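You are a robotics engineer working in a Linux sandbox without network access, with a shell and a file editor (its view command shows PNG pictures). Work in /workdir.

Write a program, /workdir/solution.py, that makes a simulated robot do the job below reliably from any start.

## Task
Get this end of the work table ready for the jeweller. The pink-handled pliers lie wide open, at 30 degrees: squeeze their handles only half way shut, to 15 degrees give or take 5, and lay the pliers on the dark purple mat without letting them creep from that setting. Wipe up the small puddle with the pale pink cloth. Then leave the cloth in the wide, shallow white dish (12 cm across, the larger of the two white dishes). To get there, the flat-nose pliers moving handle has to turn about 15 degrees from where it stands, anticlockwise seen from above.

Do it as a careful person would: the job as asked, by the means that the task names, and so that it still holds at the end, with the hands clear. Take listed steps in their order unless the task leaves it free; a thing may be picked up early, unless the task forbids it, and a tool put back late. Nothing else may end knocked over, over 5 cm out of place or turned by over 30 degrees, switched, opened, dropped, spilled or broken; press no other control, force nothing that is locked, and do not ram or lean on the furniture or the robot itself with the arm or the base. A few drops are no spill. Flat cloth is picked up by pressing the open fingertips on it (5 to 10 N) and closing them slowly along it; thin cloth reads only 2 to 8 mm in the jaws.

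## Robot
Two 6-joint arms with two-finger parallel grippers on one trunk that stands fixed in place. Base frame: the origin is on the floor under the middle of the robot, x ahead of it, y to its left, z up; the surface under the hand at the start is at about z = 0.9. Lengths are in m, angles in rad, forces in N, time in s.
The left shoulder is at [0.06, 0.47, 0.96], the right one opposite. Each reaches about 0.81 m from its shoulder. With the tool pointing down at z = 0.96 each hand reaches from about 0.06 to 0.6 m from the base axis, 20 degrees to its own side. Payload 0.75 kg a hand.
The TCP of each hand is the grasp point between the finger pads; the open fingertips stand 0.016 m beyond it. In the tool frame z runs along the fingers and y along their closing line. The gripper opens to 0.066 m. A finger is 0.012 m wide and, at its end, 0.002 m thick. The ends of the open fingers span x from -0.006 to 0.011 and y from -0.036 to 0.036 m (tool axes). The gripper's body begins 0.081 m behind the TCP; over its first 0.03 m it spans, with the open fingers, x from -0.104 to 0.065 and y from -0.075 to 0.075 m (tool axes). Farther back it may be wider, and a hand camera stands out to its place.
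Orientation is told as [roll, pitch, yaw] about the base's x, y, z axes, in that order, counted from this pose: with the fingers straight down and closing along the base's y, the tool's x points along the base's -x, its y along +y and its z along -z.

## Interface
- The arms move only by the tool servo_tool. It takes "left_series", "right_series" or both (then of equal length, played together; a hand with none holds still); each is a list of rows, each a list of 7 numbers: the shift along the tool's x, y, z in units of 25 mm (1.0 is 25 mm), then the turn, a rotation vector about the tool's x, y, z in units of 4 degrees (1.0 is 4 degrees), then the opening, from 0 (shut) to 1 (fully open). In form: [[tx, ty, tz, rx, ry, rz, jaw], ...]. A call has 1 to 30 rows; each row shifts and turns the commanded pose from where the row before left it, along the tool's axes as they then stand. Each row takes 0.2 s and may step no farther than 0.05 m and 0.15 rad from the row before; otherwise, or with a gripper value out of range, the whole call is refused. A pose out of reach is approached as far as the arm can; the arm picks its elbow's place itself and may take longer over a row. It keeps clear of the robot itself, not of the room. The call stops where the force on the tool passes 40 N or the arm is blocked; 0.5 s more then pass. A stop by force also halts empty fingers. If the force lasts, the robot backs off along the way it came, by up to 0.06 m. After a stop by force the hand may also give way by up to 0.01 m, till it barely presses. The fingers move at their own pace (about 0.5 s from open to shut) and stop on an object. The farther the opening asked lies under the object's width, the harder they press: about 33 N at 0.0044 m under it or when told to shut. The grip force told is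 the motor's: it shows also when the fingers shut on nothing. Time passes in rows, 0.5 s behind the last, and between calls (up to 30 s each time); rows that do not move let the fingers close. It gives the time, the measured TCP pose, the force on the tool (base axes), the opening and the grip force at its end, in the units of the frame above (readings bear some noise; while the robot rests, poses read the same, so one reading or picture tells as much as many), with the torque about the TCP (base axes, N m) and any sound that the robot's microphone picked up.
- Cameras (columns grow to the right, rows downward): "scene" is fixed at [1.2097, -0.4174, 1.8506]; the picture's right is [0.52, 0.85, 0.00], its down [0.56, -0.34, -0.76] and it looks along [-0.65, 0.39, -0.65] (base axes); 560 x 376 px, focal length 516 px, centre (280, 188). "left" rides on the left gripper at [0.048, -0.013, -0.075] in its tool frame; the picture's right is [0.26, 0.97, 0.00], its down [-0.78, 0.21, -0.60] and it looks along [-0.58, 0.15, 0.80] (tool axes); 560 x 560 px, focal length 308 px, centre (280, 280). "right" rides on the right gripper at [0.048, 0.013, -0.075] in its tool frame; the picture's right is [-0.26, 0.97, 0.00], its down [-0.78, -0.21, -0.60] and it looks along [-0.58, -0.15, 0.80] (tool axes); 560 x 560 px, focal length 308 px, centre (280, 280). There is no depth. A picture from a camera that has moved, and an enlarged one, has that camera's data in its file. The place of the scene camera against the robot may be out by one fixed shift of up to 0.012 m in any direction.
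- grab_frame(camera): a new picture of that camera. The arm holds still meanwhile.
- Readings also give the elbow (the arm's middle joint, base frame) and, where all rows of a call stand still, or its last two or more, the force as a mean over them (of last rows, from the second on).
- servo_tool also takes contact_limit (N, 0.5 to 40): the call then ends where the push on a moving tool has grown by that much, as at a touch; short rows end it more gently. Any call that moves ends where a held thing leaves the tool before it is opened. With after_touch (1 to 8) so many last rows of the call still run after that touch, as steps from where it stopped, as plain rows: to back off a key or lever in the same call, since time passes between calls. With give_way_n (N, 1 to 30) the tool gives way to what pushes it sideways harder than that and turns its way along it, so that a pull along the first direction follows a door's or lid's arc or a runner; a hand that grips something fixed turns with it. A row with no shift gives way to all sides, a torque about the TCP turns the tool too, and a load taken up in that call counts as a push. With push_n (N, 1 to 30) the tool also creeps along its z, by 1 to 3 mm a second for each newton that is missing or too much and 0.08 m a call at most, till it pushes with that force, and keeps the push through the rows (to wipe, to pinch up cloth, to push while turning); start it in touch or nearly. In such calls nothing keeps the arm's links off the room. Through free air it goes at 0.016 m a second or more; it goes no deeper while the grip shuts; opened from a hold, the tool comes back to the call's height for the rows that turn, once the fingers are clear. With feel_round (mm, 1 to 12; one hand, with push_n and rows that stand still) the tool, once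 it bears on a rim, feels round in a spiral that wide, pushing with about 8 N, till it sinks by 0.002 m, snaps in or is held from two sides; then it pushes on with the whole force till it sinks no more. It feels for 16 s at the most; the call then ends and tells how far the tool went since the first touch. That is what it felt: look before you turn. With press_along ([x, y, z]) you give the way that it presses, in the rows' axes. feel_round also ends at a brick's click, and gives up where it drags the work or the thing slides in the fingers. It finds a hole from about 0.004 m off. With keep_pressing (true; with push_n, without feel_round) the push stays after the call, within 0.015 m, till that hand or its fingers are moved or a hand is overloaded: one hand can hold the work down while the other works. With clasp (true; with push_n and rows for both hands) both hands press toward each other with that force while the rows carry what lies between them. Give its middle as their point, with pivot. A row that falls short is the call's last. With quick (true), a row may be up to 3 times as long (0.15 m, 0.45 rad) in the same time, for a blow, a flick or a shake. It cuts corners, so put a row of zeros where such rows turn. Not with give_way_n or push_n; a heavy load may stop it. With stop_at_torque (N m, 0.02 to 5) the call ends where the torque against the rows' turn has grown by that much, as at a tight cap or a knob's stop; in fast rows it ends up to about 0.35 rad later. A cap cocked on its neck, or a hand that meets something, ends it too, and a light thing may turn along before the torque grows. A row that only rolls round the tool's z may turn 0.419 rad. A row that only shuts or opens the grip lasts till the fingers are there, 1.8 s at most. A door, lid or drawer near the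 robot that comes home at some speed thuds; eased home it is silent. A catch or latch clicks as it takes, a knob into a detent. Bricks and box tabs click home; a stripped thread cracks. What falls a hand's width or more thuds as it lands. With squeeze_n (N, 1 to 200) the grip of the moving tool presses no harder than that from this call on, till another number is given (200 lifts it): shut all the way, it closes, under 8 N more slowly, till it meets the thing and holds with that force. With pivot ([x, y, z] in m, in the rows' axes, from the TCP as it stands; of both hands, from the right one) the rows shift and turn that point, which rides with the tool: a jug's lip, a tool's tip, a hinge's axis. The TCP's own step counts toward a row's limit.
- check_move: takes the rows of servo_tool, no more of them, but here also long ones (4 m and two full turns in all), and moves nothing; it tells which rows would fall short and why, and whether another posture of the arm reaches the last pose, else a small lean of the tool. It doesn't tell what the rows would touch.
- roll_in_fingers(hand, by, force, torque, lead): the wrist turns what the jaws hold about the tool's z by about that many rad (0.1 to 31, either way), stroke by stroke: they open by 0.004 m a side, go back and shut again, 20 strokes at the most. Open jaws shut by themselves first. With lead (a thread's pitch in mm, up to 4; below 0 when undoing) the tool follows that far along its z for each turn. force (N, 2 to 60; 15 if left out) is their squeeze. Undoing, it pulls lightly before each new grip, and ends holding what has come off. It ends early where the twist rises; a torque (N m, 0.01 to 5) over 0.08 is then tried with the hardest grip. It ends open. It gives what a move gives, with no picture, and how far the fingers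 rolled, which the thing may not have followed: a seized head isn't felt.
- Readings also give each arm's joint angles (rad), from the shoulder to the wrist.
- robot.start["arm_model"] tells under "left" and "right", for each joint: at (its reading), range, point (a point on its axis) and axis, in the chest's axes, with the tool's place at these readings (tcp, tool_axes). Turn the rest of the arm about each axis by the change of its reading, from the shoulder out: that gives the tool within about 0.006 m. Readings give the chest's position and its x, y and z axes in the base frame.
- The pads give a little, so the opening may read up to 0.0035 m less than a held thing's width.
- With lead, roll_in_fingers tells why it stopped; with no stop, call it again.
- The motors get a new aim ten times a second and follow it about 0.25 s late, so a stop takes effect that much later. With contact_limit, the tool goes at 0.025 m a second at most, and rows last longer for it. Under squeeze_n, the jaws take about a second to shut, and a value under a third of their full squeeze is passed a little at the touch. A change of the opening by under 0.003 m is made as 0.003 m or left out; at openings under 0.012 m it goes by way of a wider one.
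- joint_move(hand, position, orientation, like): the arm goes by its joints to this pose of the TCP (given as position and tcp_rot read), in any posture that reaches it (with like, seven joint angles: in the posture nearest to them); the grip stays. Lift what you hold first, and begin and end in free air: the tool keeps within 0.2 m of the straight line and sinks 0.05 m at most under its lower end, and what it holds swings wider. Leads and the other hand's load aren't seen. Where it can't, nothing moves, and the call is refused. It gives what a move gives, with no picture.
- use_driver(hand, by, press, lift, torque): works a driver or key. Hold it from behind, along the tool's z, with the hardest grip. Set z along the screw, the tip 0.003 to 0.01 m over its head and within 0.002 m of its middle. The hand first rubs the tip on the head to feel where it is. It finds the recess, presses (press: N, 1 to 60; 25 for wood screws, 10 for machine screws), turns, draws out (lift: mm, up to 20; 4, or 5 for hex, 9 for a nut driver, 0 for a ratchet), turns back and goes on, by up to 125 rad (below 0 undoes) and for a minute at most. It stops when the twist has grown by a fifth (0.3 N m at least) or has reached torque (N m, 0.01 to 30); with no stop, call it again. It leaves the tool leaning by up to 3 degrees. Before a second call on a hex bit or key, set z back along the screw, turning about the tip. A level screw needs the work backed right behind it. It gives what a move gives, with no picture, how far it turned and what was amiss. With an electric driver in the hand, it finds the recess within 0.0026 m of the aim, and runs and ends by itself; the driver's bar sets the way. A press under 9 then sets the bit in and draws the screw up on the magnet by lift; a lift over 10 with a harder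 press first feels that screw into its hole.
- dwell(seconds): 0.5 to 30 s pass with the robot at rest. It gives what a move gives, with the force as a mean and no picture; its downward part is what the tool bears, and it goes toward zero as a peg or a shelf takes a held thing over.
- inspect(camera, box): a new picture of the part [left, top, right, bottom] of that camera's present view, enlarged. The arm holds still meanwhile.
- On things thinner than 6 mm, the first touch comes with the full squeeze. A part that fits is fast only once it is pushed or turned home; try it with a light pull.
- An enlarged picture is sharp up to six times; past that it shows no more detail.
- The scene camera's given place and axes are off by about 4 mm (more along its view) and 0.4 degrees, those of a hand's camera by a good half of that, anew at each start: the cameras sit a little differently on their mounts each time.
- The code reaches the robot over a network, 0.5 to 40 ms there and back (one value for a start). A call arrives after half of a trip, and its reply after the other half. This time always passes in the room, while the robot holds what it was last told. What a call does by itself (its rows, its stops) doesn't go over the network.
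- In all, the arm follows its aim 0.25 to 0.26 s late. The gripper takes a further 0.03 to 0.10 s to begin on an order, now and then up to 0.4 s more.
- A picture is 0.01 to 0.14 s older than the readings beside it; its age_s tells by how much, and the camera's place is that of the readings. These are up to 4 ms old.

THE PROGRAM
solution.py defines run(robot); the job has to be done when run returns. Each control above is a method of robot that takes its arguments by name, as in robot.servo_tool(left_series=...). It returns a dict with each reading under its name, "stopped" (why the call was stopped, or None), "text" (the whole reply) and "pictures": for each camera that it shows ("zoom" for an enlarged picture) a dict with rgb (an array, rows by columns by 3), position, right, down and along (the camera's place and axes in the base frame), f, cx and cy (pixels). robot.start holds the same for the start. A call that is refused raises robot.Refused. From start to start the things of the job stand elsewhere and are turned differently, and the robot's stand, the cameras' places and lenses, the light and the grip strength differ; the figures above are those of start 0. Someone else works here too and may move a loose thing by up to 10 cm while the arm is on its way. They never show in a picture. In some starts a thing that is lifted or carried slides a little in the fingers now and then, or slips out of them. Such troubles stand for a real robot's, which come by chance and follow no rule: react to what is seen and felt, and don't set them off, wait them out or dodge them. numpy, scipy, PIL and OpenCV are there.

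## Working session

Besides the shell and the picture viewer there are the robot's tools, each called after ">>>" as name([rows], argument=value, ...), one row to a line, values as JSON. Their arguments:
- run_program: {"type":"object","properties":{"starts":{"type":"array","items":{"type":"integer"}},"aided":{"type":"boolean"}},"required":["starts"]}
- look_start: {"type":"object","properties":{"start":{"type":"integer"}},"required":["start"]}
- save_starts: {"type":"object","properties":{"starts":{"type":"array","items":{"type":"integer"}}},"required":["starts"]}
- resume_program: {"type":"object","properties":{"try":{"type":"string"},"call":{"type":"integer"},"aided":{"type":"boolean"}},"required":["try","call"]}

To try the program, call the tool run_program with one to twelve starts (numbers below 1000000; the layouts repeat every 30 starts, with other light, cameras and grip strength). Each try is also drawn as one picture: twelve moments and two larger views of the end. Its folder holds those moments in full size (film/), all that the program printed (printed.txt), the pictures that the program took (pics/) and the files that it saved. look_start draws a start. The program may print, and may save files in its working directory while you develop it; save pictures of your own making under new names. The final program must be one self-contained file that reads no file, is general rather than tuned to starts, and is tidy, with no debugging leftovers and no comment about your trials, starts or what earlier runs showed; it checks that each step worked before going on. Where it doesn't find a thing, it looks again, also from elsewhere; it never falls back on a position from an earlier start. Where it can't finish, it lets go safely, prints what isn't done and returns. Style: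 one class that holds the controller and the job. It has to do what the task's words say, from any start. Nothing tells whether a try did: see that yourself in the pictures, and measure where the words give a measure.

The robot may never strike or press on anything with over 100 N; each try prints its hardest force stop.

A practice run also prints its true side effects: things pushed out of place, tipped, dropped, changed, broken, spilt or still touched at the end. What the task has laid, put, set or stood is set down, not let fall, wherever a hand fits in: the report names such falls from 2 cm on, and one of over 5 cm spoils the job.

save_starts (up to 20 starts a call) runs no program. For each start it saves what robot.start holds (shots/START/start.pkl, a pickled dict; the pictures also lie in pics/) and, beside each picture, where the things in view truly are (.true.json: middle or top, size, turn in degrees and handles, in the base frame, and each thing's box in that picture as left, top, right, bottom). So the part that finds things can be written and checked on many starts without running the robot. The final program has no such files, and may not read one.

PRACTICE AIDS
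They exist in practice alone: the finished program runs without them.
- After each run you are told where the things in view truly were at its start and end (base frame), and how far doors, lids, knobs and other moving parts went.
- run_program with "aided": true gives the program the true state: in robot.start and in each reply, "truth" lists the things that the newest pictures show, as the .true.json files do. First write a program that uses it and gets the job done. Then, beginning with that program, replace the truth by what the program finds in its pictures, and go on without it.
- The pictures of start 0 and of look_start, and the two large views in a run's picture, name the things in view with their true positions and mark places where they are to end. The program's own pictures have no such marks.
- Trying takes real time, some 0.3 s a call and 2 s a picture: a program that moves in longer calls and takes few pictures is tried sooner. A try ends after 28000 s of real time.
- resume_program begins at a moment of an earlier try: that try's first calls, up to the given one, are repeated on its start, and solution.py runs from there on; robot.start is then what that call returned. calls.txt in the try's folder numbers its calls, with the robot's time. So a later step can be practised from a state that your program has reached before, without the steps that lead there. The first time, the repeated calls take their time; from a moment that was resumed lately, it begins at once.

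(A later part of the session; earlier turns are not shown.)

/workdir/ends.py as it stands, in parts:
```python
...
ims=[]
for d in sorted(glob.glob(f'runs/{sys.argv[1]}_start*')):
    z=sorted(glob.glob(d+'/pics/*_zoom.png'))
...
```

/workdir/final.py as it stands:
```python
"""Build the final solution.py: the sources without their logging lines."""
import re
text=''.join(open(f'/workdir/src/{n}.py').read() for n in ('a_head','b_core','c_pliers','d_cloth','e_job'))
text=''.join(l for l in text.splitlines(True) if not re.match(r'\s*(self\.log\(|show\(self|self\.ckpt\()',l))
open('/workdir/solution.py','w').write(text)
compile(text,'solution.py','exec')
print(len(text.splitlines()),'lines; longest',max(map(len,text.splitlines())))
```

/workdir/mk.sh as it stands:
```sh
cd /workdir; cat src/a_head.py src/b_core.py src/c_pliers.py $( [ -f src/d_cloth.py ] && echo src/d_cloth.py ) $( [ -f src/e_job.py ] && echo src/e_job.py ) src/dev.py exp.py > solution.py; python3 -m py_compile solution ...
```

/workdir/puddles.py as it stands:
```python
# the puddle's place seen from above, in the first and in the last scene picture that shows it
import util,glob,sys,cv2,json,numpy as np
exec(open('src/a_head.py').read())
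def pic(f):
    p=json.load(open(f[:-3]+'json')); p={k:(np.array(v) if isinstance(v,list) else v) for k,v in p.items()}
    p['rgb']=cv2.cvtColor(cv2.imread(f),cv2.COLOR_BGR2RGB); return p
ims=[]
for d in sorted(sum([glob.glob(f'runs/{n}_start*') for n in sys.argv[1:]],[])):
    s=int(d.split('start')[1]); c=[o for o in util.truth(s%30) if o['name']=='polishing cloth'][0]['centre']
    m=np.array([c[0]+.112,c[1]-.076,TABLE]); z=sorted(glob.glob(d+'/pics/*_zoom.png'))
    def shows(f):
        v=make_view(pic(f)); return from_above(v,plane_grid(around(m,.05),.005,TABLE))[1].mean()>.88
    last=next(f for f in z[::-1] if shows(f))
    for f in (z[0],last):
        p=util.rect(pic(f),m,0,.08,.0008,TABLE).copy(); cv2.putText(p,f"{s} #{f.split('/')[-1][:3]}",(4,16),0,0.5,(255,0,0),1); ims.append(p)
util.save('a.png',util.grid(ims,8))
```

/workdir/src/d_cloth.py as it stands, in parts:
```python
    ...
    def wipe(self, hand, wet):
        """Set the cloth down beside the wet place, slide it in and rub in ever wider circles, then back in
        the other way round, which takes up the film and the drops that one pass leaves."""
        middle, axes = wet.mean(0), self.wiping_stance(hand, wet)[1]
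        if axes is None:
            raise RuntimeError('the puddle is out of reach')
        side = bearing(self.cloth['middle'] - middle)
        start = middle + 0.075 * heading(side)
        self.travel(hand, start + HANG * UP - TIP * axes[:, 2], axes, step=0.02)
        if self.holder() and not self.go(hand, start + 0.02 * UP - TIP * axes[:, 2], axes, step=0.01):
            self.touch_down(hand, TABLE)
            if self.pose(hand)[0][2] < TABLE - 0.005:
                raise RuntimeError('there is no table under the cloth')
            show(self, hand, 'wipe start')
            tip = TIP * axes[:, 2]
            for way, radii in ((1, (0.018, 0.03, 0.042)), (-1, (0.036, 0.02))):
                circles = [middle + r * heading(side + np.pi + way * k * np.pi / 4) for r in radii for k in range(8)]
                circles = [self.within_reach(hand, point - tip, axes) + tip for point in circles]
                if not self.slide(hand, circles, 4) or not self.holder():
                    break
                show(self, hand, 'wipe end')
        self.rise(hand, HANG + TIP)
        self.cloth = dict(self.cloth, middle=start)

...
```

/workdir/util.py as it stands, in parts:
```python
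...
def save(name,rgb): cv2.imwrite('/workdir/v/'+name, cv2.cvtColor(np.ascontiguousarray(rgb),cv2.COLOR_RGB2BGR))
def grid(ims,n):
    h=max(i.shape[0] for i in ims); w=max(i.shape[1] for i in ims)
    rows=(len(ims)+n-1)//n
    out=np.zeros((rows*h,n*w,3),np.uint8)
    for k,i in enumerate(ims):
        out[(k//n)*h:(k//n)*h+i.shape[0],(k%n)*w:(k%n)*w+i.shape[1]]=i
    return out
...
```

>>> run_program(starts=[1030,1031,1032,1033,1034,1035,1036,1037,1038,1039])

```text
start 1030: the program ran to its end; ended at 272 s after 167 calls; force stops 0; side effects: none; picture: runs/043_start1030/film.png
truly, at the start (base frame, m): flat-nose pliers moving handle middle [0.532, -0.159, 0.905], turned to 30.0 degrees (shut 0.0, open 30.0); flat-nose pliers middle [0.491, -0.164, 0.905], turned -90.0 degrees; bead mat top [0.318, -0.223, 0.904], turned -6.0 degrees; polishing cloth middle [0.388, 0.007, 0.901], its own corners [[0.461, 0.085, 0.902], [0.314, 0.079, 0.902], [0.316, -0.068, 0.901], [0.463, -0.061, 0.901]], 100% lying open; drip dish top [0.598, 0.188, 0.904], turned 15.0 degrees; plain ring middle [0.42, 0.13, 0.903], turned -180.0 degrees; bead mat middle [0.318, -0.223, 0.902], turned -6.0 degrees; plain ring middle [0.47, 0.13, 0.903], turned -180.0 degrees; ring reducing press ram middle [0.47, 0.31, 1.037], slid to -0.0 (shut 0.0, open 0.046); ring reducing press lever middle [0.5, 0.284, 1.203], turned to -0.0 degrees (shut 0.0, open 65.0); drip dish middle [0.598, 0.188, 0.911], turned 15.0 degrees; glass bead middle [0.571, 0.323, 0.909], turned 161.0 degrees; glass bead middle [0.57, 0.339, 0.909], turned -178.0 degrees
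truly, at the end (base frame, m): flat-nose pliers moving handle middle [0.306, -0.203, 0.909], turned to 16.7 degrees (shut 0.0, open 30.0); flat-nose pliers middle [0.318, -0.236, 0.909], turned 2.0 degrees; bead mat top [0.318, -0.223, 0.904], turned -6.0 degrees; polishing cloth middle [0.601, 0.194, 0.916], its own corners [[0.61, 0.211, 0.905], [0.587, 0.191, 0.905], [0.595, 0.147, 0.905], [0.597, 0.194, 0.916]], 24% lying open; drip dish top [0.598, 0.188, 0.904], turned 15.0 degrees; ring reducing press ram middle [0.47, 0.31, 1.037], slid to -0.0 (shut 0.0, open 0.046); ring reducing press lever middle [0.5, 0.284, 1.203], turned to -0.0 degrees (shut 0.0, open 65.0); bead mat middle [0.318, -0.223, 0.902], turned -6.0 degrees; glass bead middle [0.57, 0.421, 0.909], turned -161.0 degrees; glass bead middle [0.57, 0.396, 0.909], turned -177.0 degrees; glass bead middle [0.57, 0.381, 0.909], turned -161.0 degrees; glass bead middle [0.571, 0.364, 0.909], turned 157.0 degrees; glass bead middle [0.59, 0.398, 0.909], turned -159.0 degrees; glass bead middle [0.589, 0.38, 0.909], turned 174.0 degrees; glass bead middle [0.57, 0.339, 0.909], turned -178.0 degrees; glass bead middle [0.571, 0.323, 0.909], turned 161.0 degrees
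truly, parts that move: flat-nose pliers moving handle turns from 0 (shut) to 30 (open) degrees: 30 at the start, 15.9 to 30 on the way, 16.7 at the end; ring reducing press ram slides from 0 (shut) to 46 (open) mm: -0 at the start, -0 to -0 on the way, -0 at the end; ring reducing press lever turns from 0 (shut) to 65 (open) degrees: -0 at the start, -0 to -0 on the way, -0 at the end
Done: the pliers lie half shut on the mat, the table is dry and the cloth is in the dish.

start 1031: the program ran to its end; ended at 259 s after 160 calls; force stops 0; side effects: none; picture: runs/043_start1031/film.png
truly, at the start (base frame, m): flat-nose pliers moving handle middle [0.539, -0.04, 0.905], turned to 30.0 degrees (shut 0.0, open 30.0); flat-nose pliers middle [0.508, -0.068, 0.905], turned -55.0 degrees; bead mat top [0.3, -0.134, 0.904], turned 91.0 degrees; polishing cloth middle [0.388, 0.106, 0.901], its own corners [[0.461, 0.185, 0.902], [0.314, 0.179, 0.902], [0.316, 0.032, 0.901], [0.463, 0.039, 0.901]], 100% lying open; drip dish top [0.601, 0.301, 0.904], turned -5.0 degrees; plain ring middle [0.42, 0.23, 0.903], turned 180.0 degrees; plain ring middle [0.47, 0.23, 0.903], turned 180.0 degrees; bead mat middle [0.3, -0.134, 0.902], turned 91.0 degrees; ring reducing press ram middle [0.47, 0.41, 1.037], slid to -0.0 (shut 0.0, open 0.046); ring reducing press lever middle [0.5, 0.384, 1.203], turned to -0.0 degrees (shut 0.0, open 65.0); drip dish middle [0.601, 0.301, 0.911], turned -5.0 degrees
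truly, at the end (base frame, m): flat-nose pliers moving handle middle [0.32, -0.115, 0.909], turned to 17.7 degrees (shut 0.0, open 30.0); flat-nose pliers middle [0.287, -0.131, 0.909], turned -82.0 degrees; bead mat top [0.304, -0.131, 0.904], turned 91.0 degrees; polishing cloth middle [0.609, 0.298, 0.921], its own corners [[0.597, 0.316, 0.905], [0.575, 0.267, 0.905], [0.626, 0.294, 0.905], [0.619, 0.344, 0.908]], 26% lying open; drip dish top [0.601, 0.301, 0.904], turned -5.0 degrees; ring reducing press ram middle [0.47, 0.41, 1.037], slid to -0.0 (shut 0.0, open 0.046); ring reducing press lever middle [0.5, 0.384, 1.203], turned to -0.0 degrees (shut 0.0, open 65.0); bead sorting tray middle [0.605, 0.48, 0.91], turned 180.0 degrees; plain ring middle [0.47, 0.23, 0.903], turned 180.0 degrees; bead mat middle [0.304, -0.131, 0.902], turned 91.0 degrees; drip dish middle [0.601, 0.301, 0.911], turned -5.0 degrees
truly, parts that move: flat-nose pliers moving handle turns from 0 (shut) to 30 (open) degrees: 30 at the start, 14.7 to 30 on the way, 17.7 at the end; ring reducing press ram slides from 0 (shut) to 46 (open) mm: -0 at the start, -0 to -0 on the way, -0 at the end; ring reducing press lever turns from 0 (shut) to 65 (open) degrees: -0 at the start, -0 to -0 on the way, -0 at the end; composing table clasps drawer slides from 0 (shut) to 668 (open) mm: 0 at the start, 0 to 0 on the way, 0 at the end; composing table chains drawer slides from 0 (shut) to 668 (open) mm: 0 at the start, 0 to 0 on the way, 0 at the end
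Done: the pliers lie half shut on the mat, the table is dry and the cloth is in the dish.

start 1032: the program ran to its end; ended at 306 s after 184 calls; force stops 0; side effects: none; picture: runs/043_start1032/film.png
truly, at the start (base frame, m): flat-nose pliers moving handle middle [0.513, -0.186, 0.905], turned to 30.0 degrees (shut 0.0, open 30.0); flat-nose pliers middle [0.484, -0.156, 0.905], turned -143.0 degrees; bead mat top [0.311, -0.238, 0.904], turned 164.0 degrees; polishing cloth middle [0.388, 0.006, 0.901], its own corners [[0.461, 0.085, 0.902], [0.314, 0.079, 0.902], [0.316, -0.068, 0.901], [0.463, -0.061, 0.901]], 100% lying open; drip dish top [0.592, 0.173, 0.904], turned -165.0 degrees; bead mat middle [0.311, -0.238, 0.902], turned 164.0 degrees; plain ring middle [0.42, 0.13, 0.903], turned 180.0 degrees; plain ring middle [0.47, 0.13, 0.903], turned 180.0 degrees; ring reducing press ram middle [0.47, 0.31, 1.037], slid to -0.0 (shut 0.0, open 0.046); ring reducing press lever middle [0.5, 0.284, 1.203], turned to -0.0 degrees (shut 0.0, open 65.0); drip dish middle [0.592, 0.173, 0.911], turned -165.0 degrees; glass bead middle [0.571, 0.323, 0.909], turned 161.0 degrees; glass bead middle [0.589, 0.321, 0.909], turned 176.0 degrees
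truly, at the end (base frame, m): flat-nose pliers moving handle middle [0.295, -0.22, 0.909], turned to 12.9 degrees (shut 0.0, open 30.0); flat-nose pliers middle [0.305, -0.253, 0.909], turned -7.0 degrees; bead mat top [0.309, -0.241, 0.904], turned 165.0 degrees; polishing cloth middle [0.597, 0.165, 0.92], its own corners [[0.589, 0.22, 0.905], [0.581, 0.168, 0.912], [0.609, 0.141, 0.908], [0.617, 0.172, 0.911]], 26% lying open; drip dish top [0.592, 0.173, 0.904], turned -165.0 degrees; ring reducing press ram middle [0.47, 0.31, 1.037], slid to -0.0 (shut 0.0, open 0.046); ring reducing press lever middle [0.5, 0.284, 1.203], turned to -0.0 degrees (shut 0.0, open 65.0); bead mat middle [0.309, -0.241, 0.902], turned 165.0 degrees; bead sorting tray middle [0.605, 0.38, 0.91], turned 180.0 degrees; glass bead middle [0.622, 0.322, 0.909], turned 171.0 degrees
truly, parts that move: flat-nose pliers moving handle turns from 0 (shut) to 30 (open) degrees: 30 at the start, 12.9 to 30 on the way, 12.9 at the end; ring reducing press ram slides from 0 (shut) to 46 (open) mm: -0 at the start, -0 to -0 on the way, -0 at the end; ring reducing press lever turns from 0 (shut) to 65 (open) degrees: -0 at the start, -0 to -0 on the way, -0 at the end
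Done: the pliers lie half shut on the mat, the table is dry and the cloth is in the dish.

start 1033: the program ran to its end; ended at 258 s after 154 calls; force stops 0; side effects: none; picture: runs/043_start1033/film.png
truly, at the start (base frame, m): flat-nose pliers moving handle middle [0.529, -0.097, 0.905], turned to 30.0 degrees (shut 0.0, open 30.0); flat-nose pliers middle [0.487, -0.097, 0.905], turned -96.0 degrees; bead mat top [0.327, -0.153, 0.904], turned 111.0 degrees; polishing cloth middle [0.388, 0.056, 0.901], its own corners [[0.461, 0.135, 0.902], [0.314, 0.129, 0.902], [0.316, -0.018, 0.901], [0.463, -0.011, 0.901]], 100% lying open; drip dish top [0.587, 0.153, 0.904], turned -175.0 degrees; plain ring middle [0.42, 0.18, 0.903], turned 180.0 degrees; plain ring middle [0.47, 0.18, 0.903], turned 180.0 degrees; bead mat middle [0.327, -0.153, 0.902], turned 111.0 degrees; ring reducing press ram middle [0.47, 0.36, 1.037], slid to -0.0 (shut 0.0, open 0.046); ring reducing press lever middle [0.5, 0.334, 1.203], turned to -0.0 degrees (shut 0.0, open 65.0); drip dish middle [0.587, 0.153, 0.911], turned -175.0 degrees; glass bead middle [0.571, 0.373, 0.909], turned 161.0 degrees
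truly, at the end (base frame, m): flat-nose pliers moving handle middle [0.338, -0.131, 0.909], turned to 13.9 degrees (shut 0.0, open 30.0); flat-nose pliers middle [0.316, -0.157, 0.909], turned -62.0 degrees; bead mat top [0.327, -0.153, 0.904], turned 111.0 degrees; polishing cloth middle [0.599, 0.151, 0.922], its own corners [[0.589, 0.143, 0.905], [0.553, 0.189, 0.912], [0.623, 0.151, 0.905], [0.625, 0.129, 0.912]], 26% lying open; drip dish top [0.587, 0.153, 0.904], turned -175.0 degrees; ring reducing press ram middle [0.47, 0.36, 1.037], slid to -0.0 (shut 0.0, open 0.046); ring reducing press lever middle [0.5, 0.334, 1.203], turned to -0.0 degrees (shut 0.0, open 65.0); glass bead middle [0.57, 0.471, 0.909], turned -161.0 degrees; glass bead middle [0.57, 0.446, 0.909], turned -177.0 degrees; glass bead middle [0.571, 0.43, 0.909], turned -161.0 degrees; glass bead middle [0.571, 0.413, 0.909], turned 157.0 degrees; glass bead middle [0.57, 0.389, 0.909], turned -178.0 degrees; glass bead middle [0.59, 0.447, 0.909], turned -159.0 degrees; glass bead middle [0.589, 0.43, 0.909], turned 174.0 degrees; glass bead middle [0.571, 0.373, 0.909], turned 161.0 degrees; glass bead middle [0.59, 0.388, 0.909], turned 156.0 degrees
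truly, parts that move: flat-nose pliers moving handle turns from 0 (shut) to 30 (open) degrees: 30 at the start, 13.9 to 30 on the way, 13.9 at the end; ring reducing press ram slides from 0 (shut) to 46 (open) mm: -0 at the start, -0 to -0 on the way, -0 at the end; ring reducing press lever turns from 0 (shut) to 65 (open) degrees: -0 at the start, -0 to -0 on the way, -0 at the end
Done: the pliers lie half shut on the mat, the table is dry and the cloth is in the dish.

start 1034: the program ran to its end; ended at 283 s after 166 calls; force stops 0; side effects: none; picture: runs/043_start1034/film.png
truly, at the start (base frame, m): flat-nose pliers moving handle middle [0.542, -0.139, 0.905], turned to 30.0 degrees (shut 0.0, open 30.0); flat-nose pliers middle [0.503, -0.155, 0.905], turned -75.0 degrees; bead mat top [0.317, -0.281, 0.904], turned -78.0 degrees; polishing cloth middle [0.388, 0.007, 0.901], its own corners [[0.461, 0.085, 0.902], [0.314, 0.079, 0.902], [0.316, -0.068, 0.901], [0.463, -0.061, 0.901]], 100% lying open; drip dish top [0.582, 0.119, 0.904], turned 177.0 degrees; plain ring middle [0.42, 0.13, 0.903], turned -180.0 degrees; bead mat middle [0.317, -0.281, 0.902], turned -78.0 degrees; plain ring middle [0.47, 0.13, 0.903], turned -180.0 degrees; ring reducing press ram middle [0.47, 0.31, 1.037], slid to -0.0 (shut 0.0, open 0.046); drip dish middle [0.582, 0.119, 0.911], turned 177.0 degrees; ring reducing press lever middle [0.5, 0.284, 1.203], turned to -0.0 degrees (shut 0.0, open 65.0); glass bead middle [0.571, 0.323, 0.909], turned 161.0 degrees
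truly, at the end (base frame, m): flat-nose pliers moving handle middle [0.332, -0.261, 0.909], turned to 17.1 degrees (shut 0.0, open 30.0); flat-nose pliers middle [0.303, -0.283, 0.909], turned -70.0 degrees; bead mat top [0.317, -0.281, 0.904], turned -78.0 degrees; polishing cloth middle [0.594, 0.113, 0.919], its own corners [[0.625, 0.117, 0.913], [0.579, 0.121, 0.907], [0.541, 0.093, 0.905], [0.601, 0.107, 0.911]], 23% lying open; drip dish top [0.582, 0.119, 0.904], turned 177.0 degrees; ring reducing press ram middle [0.47, 0.31, 1.037], slid to -0.0 (shut 0.0, open 0.046); bead mat middle [0.317, -0.281, 0.902], turned -78.0 degrees; ring reducing press lever middle [0.5, 0.284, 1.203], turned to -0.0 degrees (shut 0.0, open 65.0); glass bead middle [0.57, 0.455, 0.909], turned -175.0 degrees; glass bead middle [0.571, 0.439, 0.909], turned 175.0 degrees; glass bead middle [0.57, 0.421, 0.909], turned -161.0 degrees; glass bead middle [0.57, 0.396, 0.909], turned -177.0 degrees; glass bead middle [0.57, 0.381, 0.909], turned -161.0 degrees; glass bead middle [0.589, 0.422, 0.909], turned -163.0 degrees; glass bead middle [0.571, 0.364, 0.909], turned 157.0 degrees; glass bead middle [0.59, 0.398, 0.909], turned -159.0 degrees
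truly, parts that move: flat-nose pliers moving handle turns from 0 (shut) to 30 (open) degrees: 30 at the start, 15.9 to 30 on the way, 17.1 at the end; ring reducing press ram slides from 0 (shut) to 46 (open) mm: -0 at the start, -0 to -0 on the way, -0 at the end; ring reducing press lever turns from 0 (shut) to 65 (open) degrees: -0 at the start, -0 to -0 on the way, -0 at the end
Done: the pliers lie half shut on the mat, the table is dry and the cloth is in the dish.

start 1035: the program ran to its end; ended at 304 s after 183 calls; force stops 0; side effects: none; picture: runs/043_start1035/film.png
truly, at the start (base frame, m): flat-nose pliers moving handle middle [0.532, -0.059, 0.905], turned to 30.0 degrees (shut 0.0, open 30.0); flat-nose pliers middle [0.49, -0.064, 0.905], turned -90.0 degrees; bead mat top [0.336, -0.122, 0.904], turned -152.0 degrees; polishing cloth middle [0.388, 0.106, 0.901], its own corners [[0.461, 0.185, 0.902], [0.314, 0.179, 0.902], [0.316, 0.032, 0.901], [0.463, 0.039, 0.901]], 100% lying open; drip dish top [0.625, 0.264, 0.904], turned 75.0 degrees; bead mat middle [0.336, -0.122, 0.902], turned -152.0 degrees; plain ring middle [0.42, 0.23, 0.903], turned 180.0 degrees; plain ring middle [0.47, 0.23, 0.903], turned 180.0 degrees; ring reducing press ram middle [0.47, 0.41, 1.037], slid to -0.0 (shut 0.0, open 0.046); ring reducing press lever middle [0.5, 0.384, 1.203], turned to -0.0 degrees (shut 0.0, open 65.0); drip dish middle [0.625, 0.264, 0.911], turned 75.0 degrees
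truly, at the end (base frame, m): flat-nose pliers moving handle middle [0.313, -0.116, 0.909], turned to 15.9 degrees (shut 0.0, open 30.0); flat-nose pliers middle [0.342, -0.136, 0.909], turned 36.0 degrees; bead mat top [0.336, -0.123, 0.904], turned -152.0 degrees; polishing cloth middle [0.638, 0.262, 0.919], its own corners [[0.631, 0.28, 0.905], [0.609, 0.242, 0.908], [0.649, 0.23, 0.905], [0.67, 0.259, 0.905]], 21% lying open; drip dish top [0.625, 0.264, 0.904], turned 75.0 degrees; ring reducing press ram middle [0.47, 0.41, 1.037], slid to -0.0 (shut 0.0, open 0.046); ring reducing press lever middle [0.5, 0.384, 1.203], turned to -0.0 degrees (shut 0.0, open 65.0); glass bead middle [0.57, 0.496, 0.909], turned -177.0 degrees; glass bead middle [0.571, 0.48, 0.909], turned -161.0 degrees; glass bead middle [0.571, 0.463, 0.909], turned 157.0 degrees; glass bead middle [0.57, 0.439, 0.909], turned -178.0 degrees; glass bead middle [0.571, 0.423, 0.909], turned 161.0 degrees; plain ring middle [0.42, 0.23, 0.903], turned 180.0 degrees; glass bead middle [0.589, 0.48, 0.909], turned 174.0 degrees; glass bead middle [0.59, 0.438, 0.909], turned 156.0 degrees; glass bead middle [0.589, 0.421, 0.909], turned 176.0 degrees
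truly, parts that move: flat-nose pliers moving handle turns from 0 (shut) to 30 (open) degrees: 30 at the start, 13.5 to 30 on the way, 15.9 at the end; ring reducing press ram slides from 0 (shut) to 46 (open) mm: -0 at the start, -0 to -0 on the way, -0 at the end; ring reducing press lever turns from 0 (shut) to 65 (open) degrees: -0 at the start, -0 to -0 on the way, -0 at the end
Done: the pliers lie half shut on the mat, the table is dry and the cloth is in the dish.

start 1036: the program ran to its end; ended at 294 s after 174 calls; force stops 0; side effects: none; picture: runs/043_start1036/film.png
truly, at the start (base frame, m): flat-nose pliers moving handle middle [0.573, -0.187, 0.905], turned to 30.0 degrees (shut 0.0, open 30.0); flat-nose pliers middle [0.551, -0.223, 0.905], turned -38.0 degrees; bead mat top [0.356, -0.27, 0.904], turned -120.0 degrees; polishing cloth middle [0.438, -0.043, 0.901], its own corners [[0.511, 0.035, 0.902], [0.364, 0.029, 0.902], [0.366, -0.118, 0.901], [0.513, -0.111, 0.901]], 100% lying open; drip dish top [0.618, 0.119, 0.904], turned 37.0 degrees; bead mat middle [0.356, -0.27, 0.902], turned -120.0 degrees; plain ring middle [0.47, 0.08, 0.903], turned -180.0 degrees; plain ring middle [0.52, 0.08, 0.903], turned -180.0 degrees; ring reducing press ram middle [0.52, 0.26, 1.037], slid to -0.0 (shut 0.0, open 0.046); ring reducing press lever middle [0.55, 0.234, 1.203], turned to -0.0 degrees (shut 0.0, open 65.0); drip dish middle [0.618, 0.119, 0.911], turned 37.0 degrees; glass bead middle [0.621, 0.273, 0.909], turned 161.0 degrees; glass bead middle [0.62, 0.289, 0.909], turned -178.0 degrees; glass bead middle [0.639, 0.272, 0.909], turned 176.0 degrees
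truly, at the end (base frame, m): flat-nose pliers moving handle middle [0.379, -0.266, 0.909], turned to 17.1 degrees (shut 0.0, open 30.0); flat-nose pliers middle [0.343, -0.263, 0.909], turned -113.0 degrees; bead mat top [0.356, -0.27, 0.904], turned -120.0 degrees; polishing cloth middle [0.616, 0.126, 0.917], its own corners [[0.628, 0.151, 0.905], [0.595, 0.121, 0.905], [0.602, 0.068, 0.911], [0.61, 0.126, 0.905]], 23% lying open; drip dish top [0.618, 0.119, 0.904], turned 37.0 degrees; bead mat middle [0.356, -0.27, 0.902], turned -120.0 degrees; ring reducing press ram middle [0.52, 0.26, 1.037], slid to -0.0 (shut 0.0, open 0.046); ring reducing press lever middle [0.55, 0.234, 1.203], turned to -0.0 degrees (shut 0.0, open 65.0); glass bead middle [0.62, 0.371, 0.909], turned -161.0 degrees; glass bead middle [0.62, 0.346, 0.909], turned -177.0 degrees; glass bead middle [0.62, 0.331, 0.909], turned -161.0 degrees; glass bead middle [0.621, 0.314, 0.909], turned 157.0 degrees; glass bead middle [0.64, 0.348, 0.909], turned -159.0 degrees
truly, parts that move: flat-nose pliers moving handle turns from 0 (shut) to 30 (open) degrees: 30 at the start, 15.1 to 30 on the way, 17.1 at the end; ring reducing press ram slides from 0 (shut) to 46 (open) mm: -0 at the start, -0 to -0 on the way, -0 at the end; ring reducing press lever turns from 0 (shut) to 65 (open) degrees: -0 at the start, -0 to -0 on the way, -0 at the end
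Done: the pliers lie half shut on the mat, the table is dry and the cloth is in the dish.

start 1037: the program ran to its end; ended at 262 s after 158 calls; force stops 0; side effects: none; picture: runs/043_start1037/film.png
truly, at the start (base frame, m): flat-nose pliers moving handle middle [0.532, -0.059, 0.905], turned to 30.0 degrees (shut 0.0, open 30.0); flat-nose pliers middle [0.491, -0.064, 0.905], turned -90.0 degrees; bead mat top [0.33, -0.138, 0.904], turned -173.0 degrees; polishing cloth middle [0.388, 0.107, 0.901], its own corners [[0.461, 0.185, 0.902], [0.314, 0.179, 0.902], [0.316, 0.032, 0.901], [0.463, 0.039, 0.901]], 100% lying open; drip dish top [0.612, 0.237, 0.904], turned 29.0 degrees; plain ring middle [0.42, 0.23, 0.903], turned -180.0 degrees; bead mat middle [0.33, -0.138, 0.902], turned -173.0 degrees; plain ring middle [0.47, 0.23, 0.903], turned -180.0 degrees; ring reducing press ram middle [0.47, 0.41, 1.037], slid to -0.0 (shut 0.0, open 0.046); ring reducing press lever middle [0.5, 0.384, 1.203], turned to -0.0 degrees (shut 0.0, open 65.0); drip dish middle [0.612, 0.237, 0.911], turned 29.0 degrees
truly, at the end (base frame, m): flat-nose pliers moving handle middle [0.309, -0.119, 0.909], turned to 14.4 degrees (shut 0.0, open 30.0); flat-nose pliers middle [0.33, -0.147, 0.909], turned 16.0 degrees; bead mat top [0.33, -0.136, 0.904], turned -173.0 degrees; polishing cloth middle [0.623, 0.24, 0.924], its own corners [[0.643, 0.234, 0.905], [0.589, 0.209, 0.905], [0.612, 0.221, 0.905], [0.662, 0.252, 0.912]], 23% lying open; drip dish top [0.612, 0.237, 0.904], turned 29.0 degrees; ring reducing press ram middle [0.47, 0.41, 1.037], slid to -0.0 (shut 0.0, open 0.046); ring reducing press lever middle [0.5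, 0.384, 1.203], turned to -0.0 degrees (shut 0.0, open 65.0); glass bead middle [0.57, 0.496, 0.909], turned -177.0 degrees; glass bead middle [0.57, 0.521, 0.909], turned -161.0 degrees; glass bead middle [0.57, 0.481, 0.909], turned -161.0 degrees; glass bead middle [0.571, 0.539, 0.909], turned 175.0 degrees; glass bead middle [0.571, 0.464, 0.909], turned 157.0 degrees; glass bead middle [0.57, 0.439, 0.909], turned -178.0 degrees; glass bead middle [0.571, 0.423, 0.909], turned 161.0 degrees; glass bead middle [0.589, 0.522, 0.909], turned -163.0 degrees; plain ring middle [0.42, 0.23, 0.903], turned -180.0 degrees
truly, parts that move: flat-nose pliers moving handle turns from 0 (shut) to 30 (open) degrees: 30 at the start, 14.2 to 30 on the way, 14.4 at the end; ring reducing press ram slides from 0 (shut) to 46 (open) mm: -0 at the start, -0 to -0 on the way, -0 at the end; ring reducing press lever turns from 0 (shut) to 65 (open) degrees: -0 at the start, -0 to -0 on the way, -0 at the end; composing table clasps drawer slides from 0 (shut) to 668 (open) mm: 0 at the start, 0 to 0 on the way, 0 at the end; composing table chains drawer slides from 0 (shut) to 668 (open) mm: 0 at the start, 0 to 0 on the way, 0 at the end
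Done: the pliers lie half shut on the mat, the table is dry and the cloth is in the dish.

start 1038: the program ran to its end; ended at 342 s after 198 calls; force stops 0; side effects: none; picture: runs/043_start1038/film.png
truly, at the start (base frame, m): flat-nose pliers moving handle middle [0.561, -0.141, 0.905], turned to 30.0 degrees (shut 0.0, open 30.0); flat-nose pliers middle [0.532, -0.111, 0.905], turned -142.0 degrees; bead mat top [0.445, -0.24, 0.904], turned 90.0 degrees; polishing cloth middle [0.438, 0.056, 0.901], its own corners [[0.511, 0.135, 0.902], [0.364, 0.129, 0.902], [0.366, -0.018, 0.901], [0.513, -0.011, 0.901]], 100% lying open; drip dish top [0.665, 0.222, 0.904], turned -3.0 degrees; plain ring middle [0.47, 0.18, 0.903], turned 180.0 degrees; plain ring middle [0.52, 0.18, 0.903], turned 180.0 degrees; ring reducing press ram middle [0.52, 0.36, 1.037], slid to -0.0 (shut 0.0, open 0.046); ring reducing press lever middle [0.55, 0.334, 1.203], turned to -0.0 degrees (shut 0.0, open 65.0); bead mat middle [0.445, -0.24, 0.902], turned 90.0 degrees; drip dish middle [0.665, 0.222, 0.911], turned -3.0 degrees
truly, at the end (base frame, m): flat-nose pliers moving handle middle [0.425, -0.256, 0.909], turned to 15.8 degrees (shut 0.0, open 30.0); flat-nose pliers middle [0.456, -0.24, 0.909], turned 98.0 degrees; bead mat top [0.442, -0.24, 0.904], turned 90.0 degrees; polishing cloth middle [0.666, 0.221, 0.919], its own corners [[0.689, 0.254, 0.909], [0.638, 0.208, 0.906], [0.708, 0.24, 0.905], [0.671, 0.209, 0.915]], 26% lying open; drip dish top [0.665, 0.222, 0.904], turned -3.0 degrees; ring reducing press ram middle [0.52, 0.36, 1.037], slid to -0.0 (shut 0.0, open 0.046); ring reducing press lever middle [0.55, 0.334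, 1.203], turned to -0.0 degrees (shut 0.0, open 65.0); bead mat middle [0.442, -0.24, 0.902], turned 90.0 degrees; bead sorting tray middle [0.655, 0.43, 0.91], turned 180.0 degrees
truly, parts that move: flat-nose pliers moving handle turns from 0 (shut) to 30 (open) degrees: 30 at the start, 15.3 to 30 on the way, 15.8 at the end; ring reducing press ram slides from 0 (shut) to 46 (open) mm: -0 at the start, -0 to -0 on the way, -0 at the end; ring reducing press lever turns from 0 (shut) to 65 (open) degrees: -0 at the start, -0 to -0 on the way, -0 at the end; composing table clasps drawer slides from 0 (shut) to 668 (open) mm: 0 at the start, 0 to 0 on the way, 0 at the end; composing table chains drawer slides from 0 (shut) to 668 (open) mm: 0 at the start, 0 to 0 on the way, 0 at the end; hot foil press power switch turns from -26 (shut) to 26 (open) degrees: -26 at the start, -26 to -26 on the way, -26 at the end
Done: the pliers lie half shut on the mat, the table is dry and the cloth is in the dish.

start 1039: the program ran to its end; ended at 364 s after 225 calls; force stops 0; side effects: none; picture: runs/043_start1039/film.png
truly, at the start (base frame, m): flat-nose pliers moving handle middle [0.532, -0.059, 0.905], turned to 30.0 degrees (shut 0.0, open 30.0); flat-nose pliers middle [0.491, -0.064, 0.905], turned -90.0 degrees; bead mat top [0.383, -0.134, 0.904], turned 7.0 degrees; polishing cloth middle [0.388, 0.107, 0.901], its own corners [[0.461, 0.185, 0.902], [0.314, 0.179, 0.902], [0.316, 0.032, 0.901], [0.463, 0.039, 0.901]], 100% lying open; drip dish top [0.633, 0.209, 0.904], turned 174.0 degrees; bead mat middle [0.383, -0.134, 0.902], turned 7.0 degrees; plain ring middle [0.42, 0.23, 0.903], turned -180.0 degrees; plain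 ring middle [0.47, 0.23, 0.903], turned -180.0 degrees; ring reducing press ram middle [0.47, 0.41, 1.037], slid to -0.0 (shut 0.0, open 0.046); ring reducing press lever middle [0.5, 0.384, 1.203], turned to -0.0 degrees (shut 0.0, open 65.0); drip dish middle [0.633, 0.209, 0.911], turned 174.0 degrees
truly, at the end (base frame, m): flat-nose pliers moving handle middle [0.365, -0.108, 0.909], turned to 17.2 degrees (shut 0.0, open 30.0); flat-nose pliers middle [0.385, -0.137, 0.909], turned 17.0 degrees; bead mat top [0.384, -0.13, 0.904], turned 6.0 degrees; polishing cloth middle [0.647, 0.203, 0.922], its own corners [[0.659, 0.242, 0.907], [0.597, 0.241, 0.905], [0.673, 0.208, 0.905], [0.678, 0.172, 0.923]], 25% lying open; drip dish top [0.633, 0.209, 0.904], turned 174.0 degrees; ring reducing press ram middle [0.47, 0.41, 1.037], slid to -0.0 (shut 0.0, open 0.046); ring reducing press lever middle [0.5, 0.384, 1.203], turned to -0.0 degrees (shut 0.0, open 65.0); plain ring middle [0.42, 0.23, 0.903], turned -180.0 degrees; bead sorting tray middle [0.605, 0.48, 0.91], turned 180.0 degrees; plain ring middle [0.47, 0.23, 0.903], turned -180.0 degrees; bead mat middle [0.384, -0.13, 0.902], turned 6.0 degrees
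truly, parts that move: flat-nose pliers moving handle turns from 0 (shut) to 30 (open) degrees: 30 at the start, 14.7 to 30 on the way, 17.2 at the end; ring reducing press ram slides from 0 (shut) to 46 (open) mm: -0 at the start, -0 to -0 on the way, -0 at the end; ring reducing press lever turns from 0 (shut) to 65 (open) degrees: -0 at the start, -0 to -0 on the way, -0 at the end
Done: the pliers lie half shut on the mat, the table is dry and the cloth is in the dish.
```

```bash
cd /workdir && python3 puddles.py 043 && cp v/a.png v/pud43.png && cat > t59.py <<'E'
import cv2,util,glob,sys
ims=[]
for d in sorted(glob.glob(f'runs/{sys.argv[1]}_start*')):
    f=sorted(glob.glob(d+'/film/*.png'))[-1]
    p=cv2.cvtColor(cv2.imread(f),cv2.COLOR_BGR2RGB); h,w=p.shape[:2]; p=p[int(.35*h):,int(.3*w):]
    p=cv2.resize(p,None,fx=1.15,fy=1.15,interpolation=cv2.INTER_CUBIC).copy(); cv2.putText(p,d[-4:],(4,18),0,.6,(255,0,0),2); ims.append(p)
util.save('b.png',util.grid(ims,3))
E
python3 t59.py 043
```

```text
(no output)
```

View /workdir/v/pud43.png

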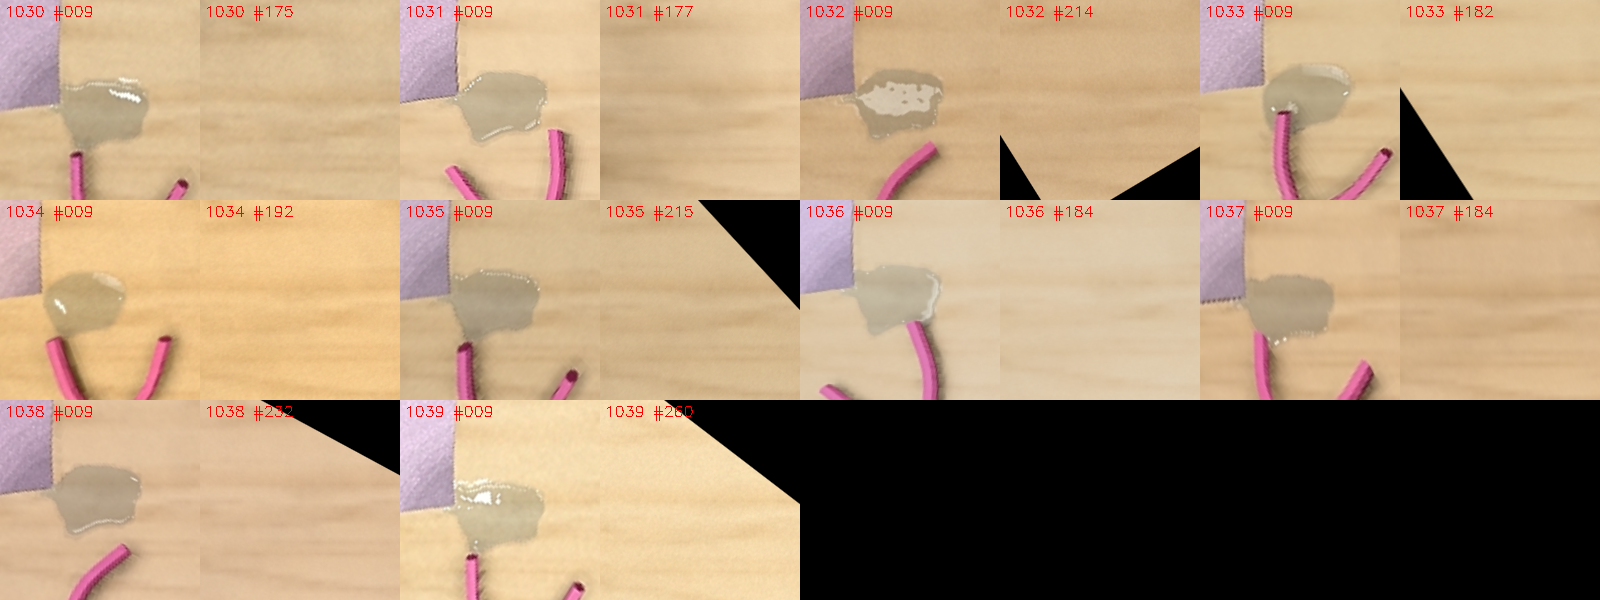

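View /workdir/v/b.png

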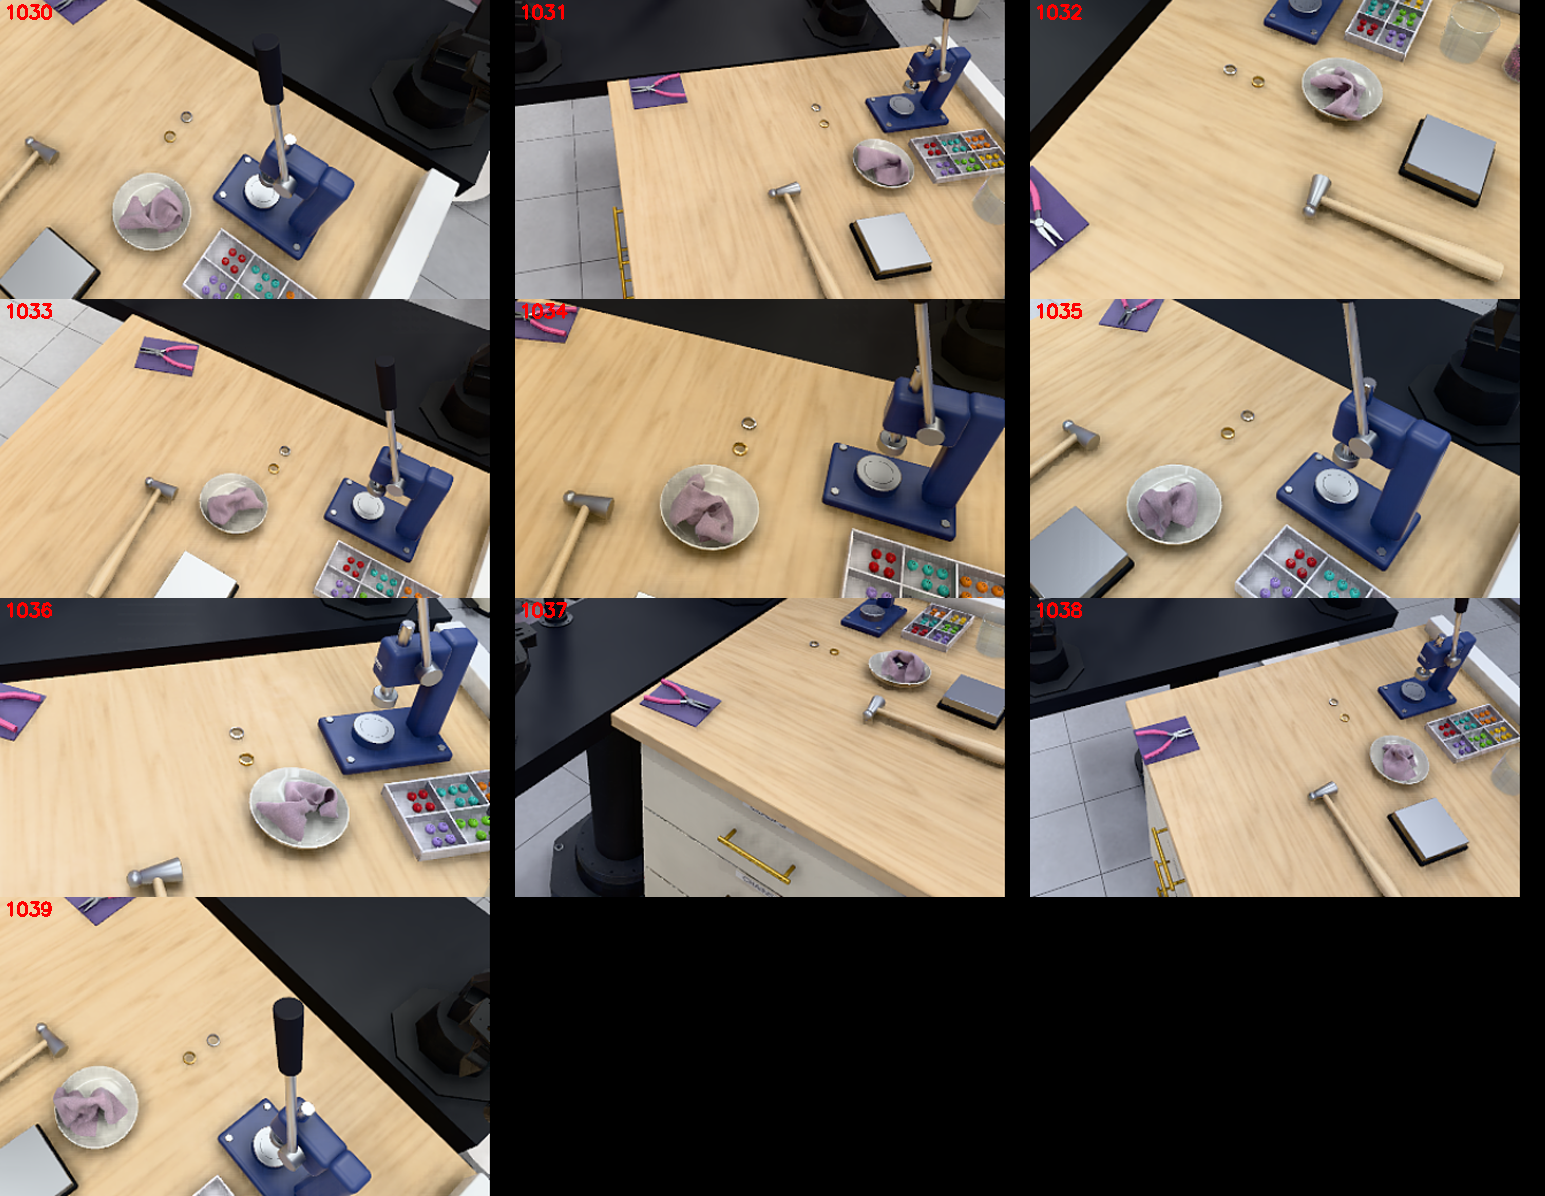

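```bash
cd /workdir && python3 - <<'E'
s=open('src/d_cloth.py').read()
a='''        """Set the cloth down beside the wet place, slide it in and rub in ever wider circles, then back in
        the other way round, which takes up the film and the drops that one pass leaves."""
'''
b='''        """Set the cloth down beside the wet place, slide it in and rub in circles: outward, then back the other way."""
'''
assert a in s
open('src/d_cloth.py','w').write(s.replace(a,b))
E
python3 final.py; grep -n "open(\|pickle\|truth\|self.log\|ckpt\|show(" solution.py; grep -n "^\s*#" solution.py | cut -c1-150
```

```text
1539 lines; longest 120
21:# The robot.
30:# Balls (x, y, z, radius) that hold the gripper, in the tool's frame.
35:# The pliers: the middle line of one grip when they are shut, from the pivot toward the grip's end.
38:# The middle of a grip's bend (x, y), and the bearing at which it lies between the pads.
53:# The ring press, from the foot of its ram: its blue boxes (base, column, head) and rods of balls that hold all of it.
240:        # A bright picture cuts off the red of wood and cloth; there it is reckoned from the green.
295:        # Seen from the jaws' side, the steel shanks hide the near ends of the grips.
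354:            # How a seen point slides on the table as the camera turns and shifts.
477:        # The less table it covers, the higher it is heaped.
650:    # ---- readings and motion
784:    # ---- planning
941:    # ---- pictures
1033:    # ---- the pliers
1154:        # Fingertips that bear on the table drag the soft arm aside as they close.
1229:        # A grip that lies off its place has turned the handle with it; each new try is judged less strictly.
1293:    # ---- the cloth
1476:    # ---- the job
```

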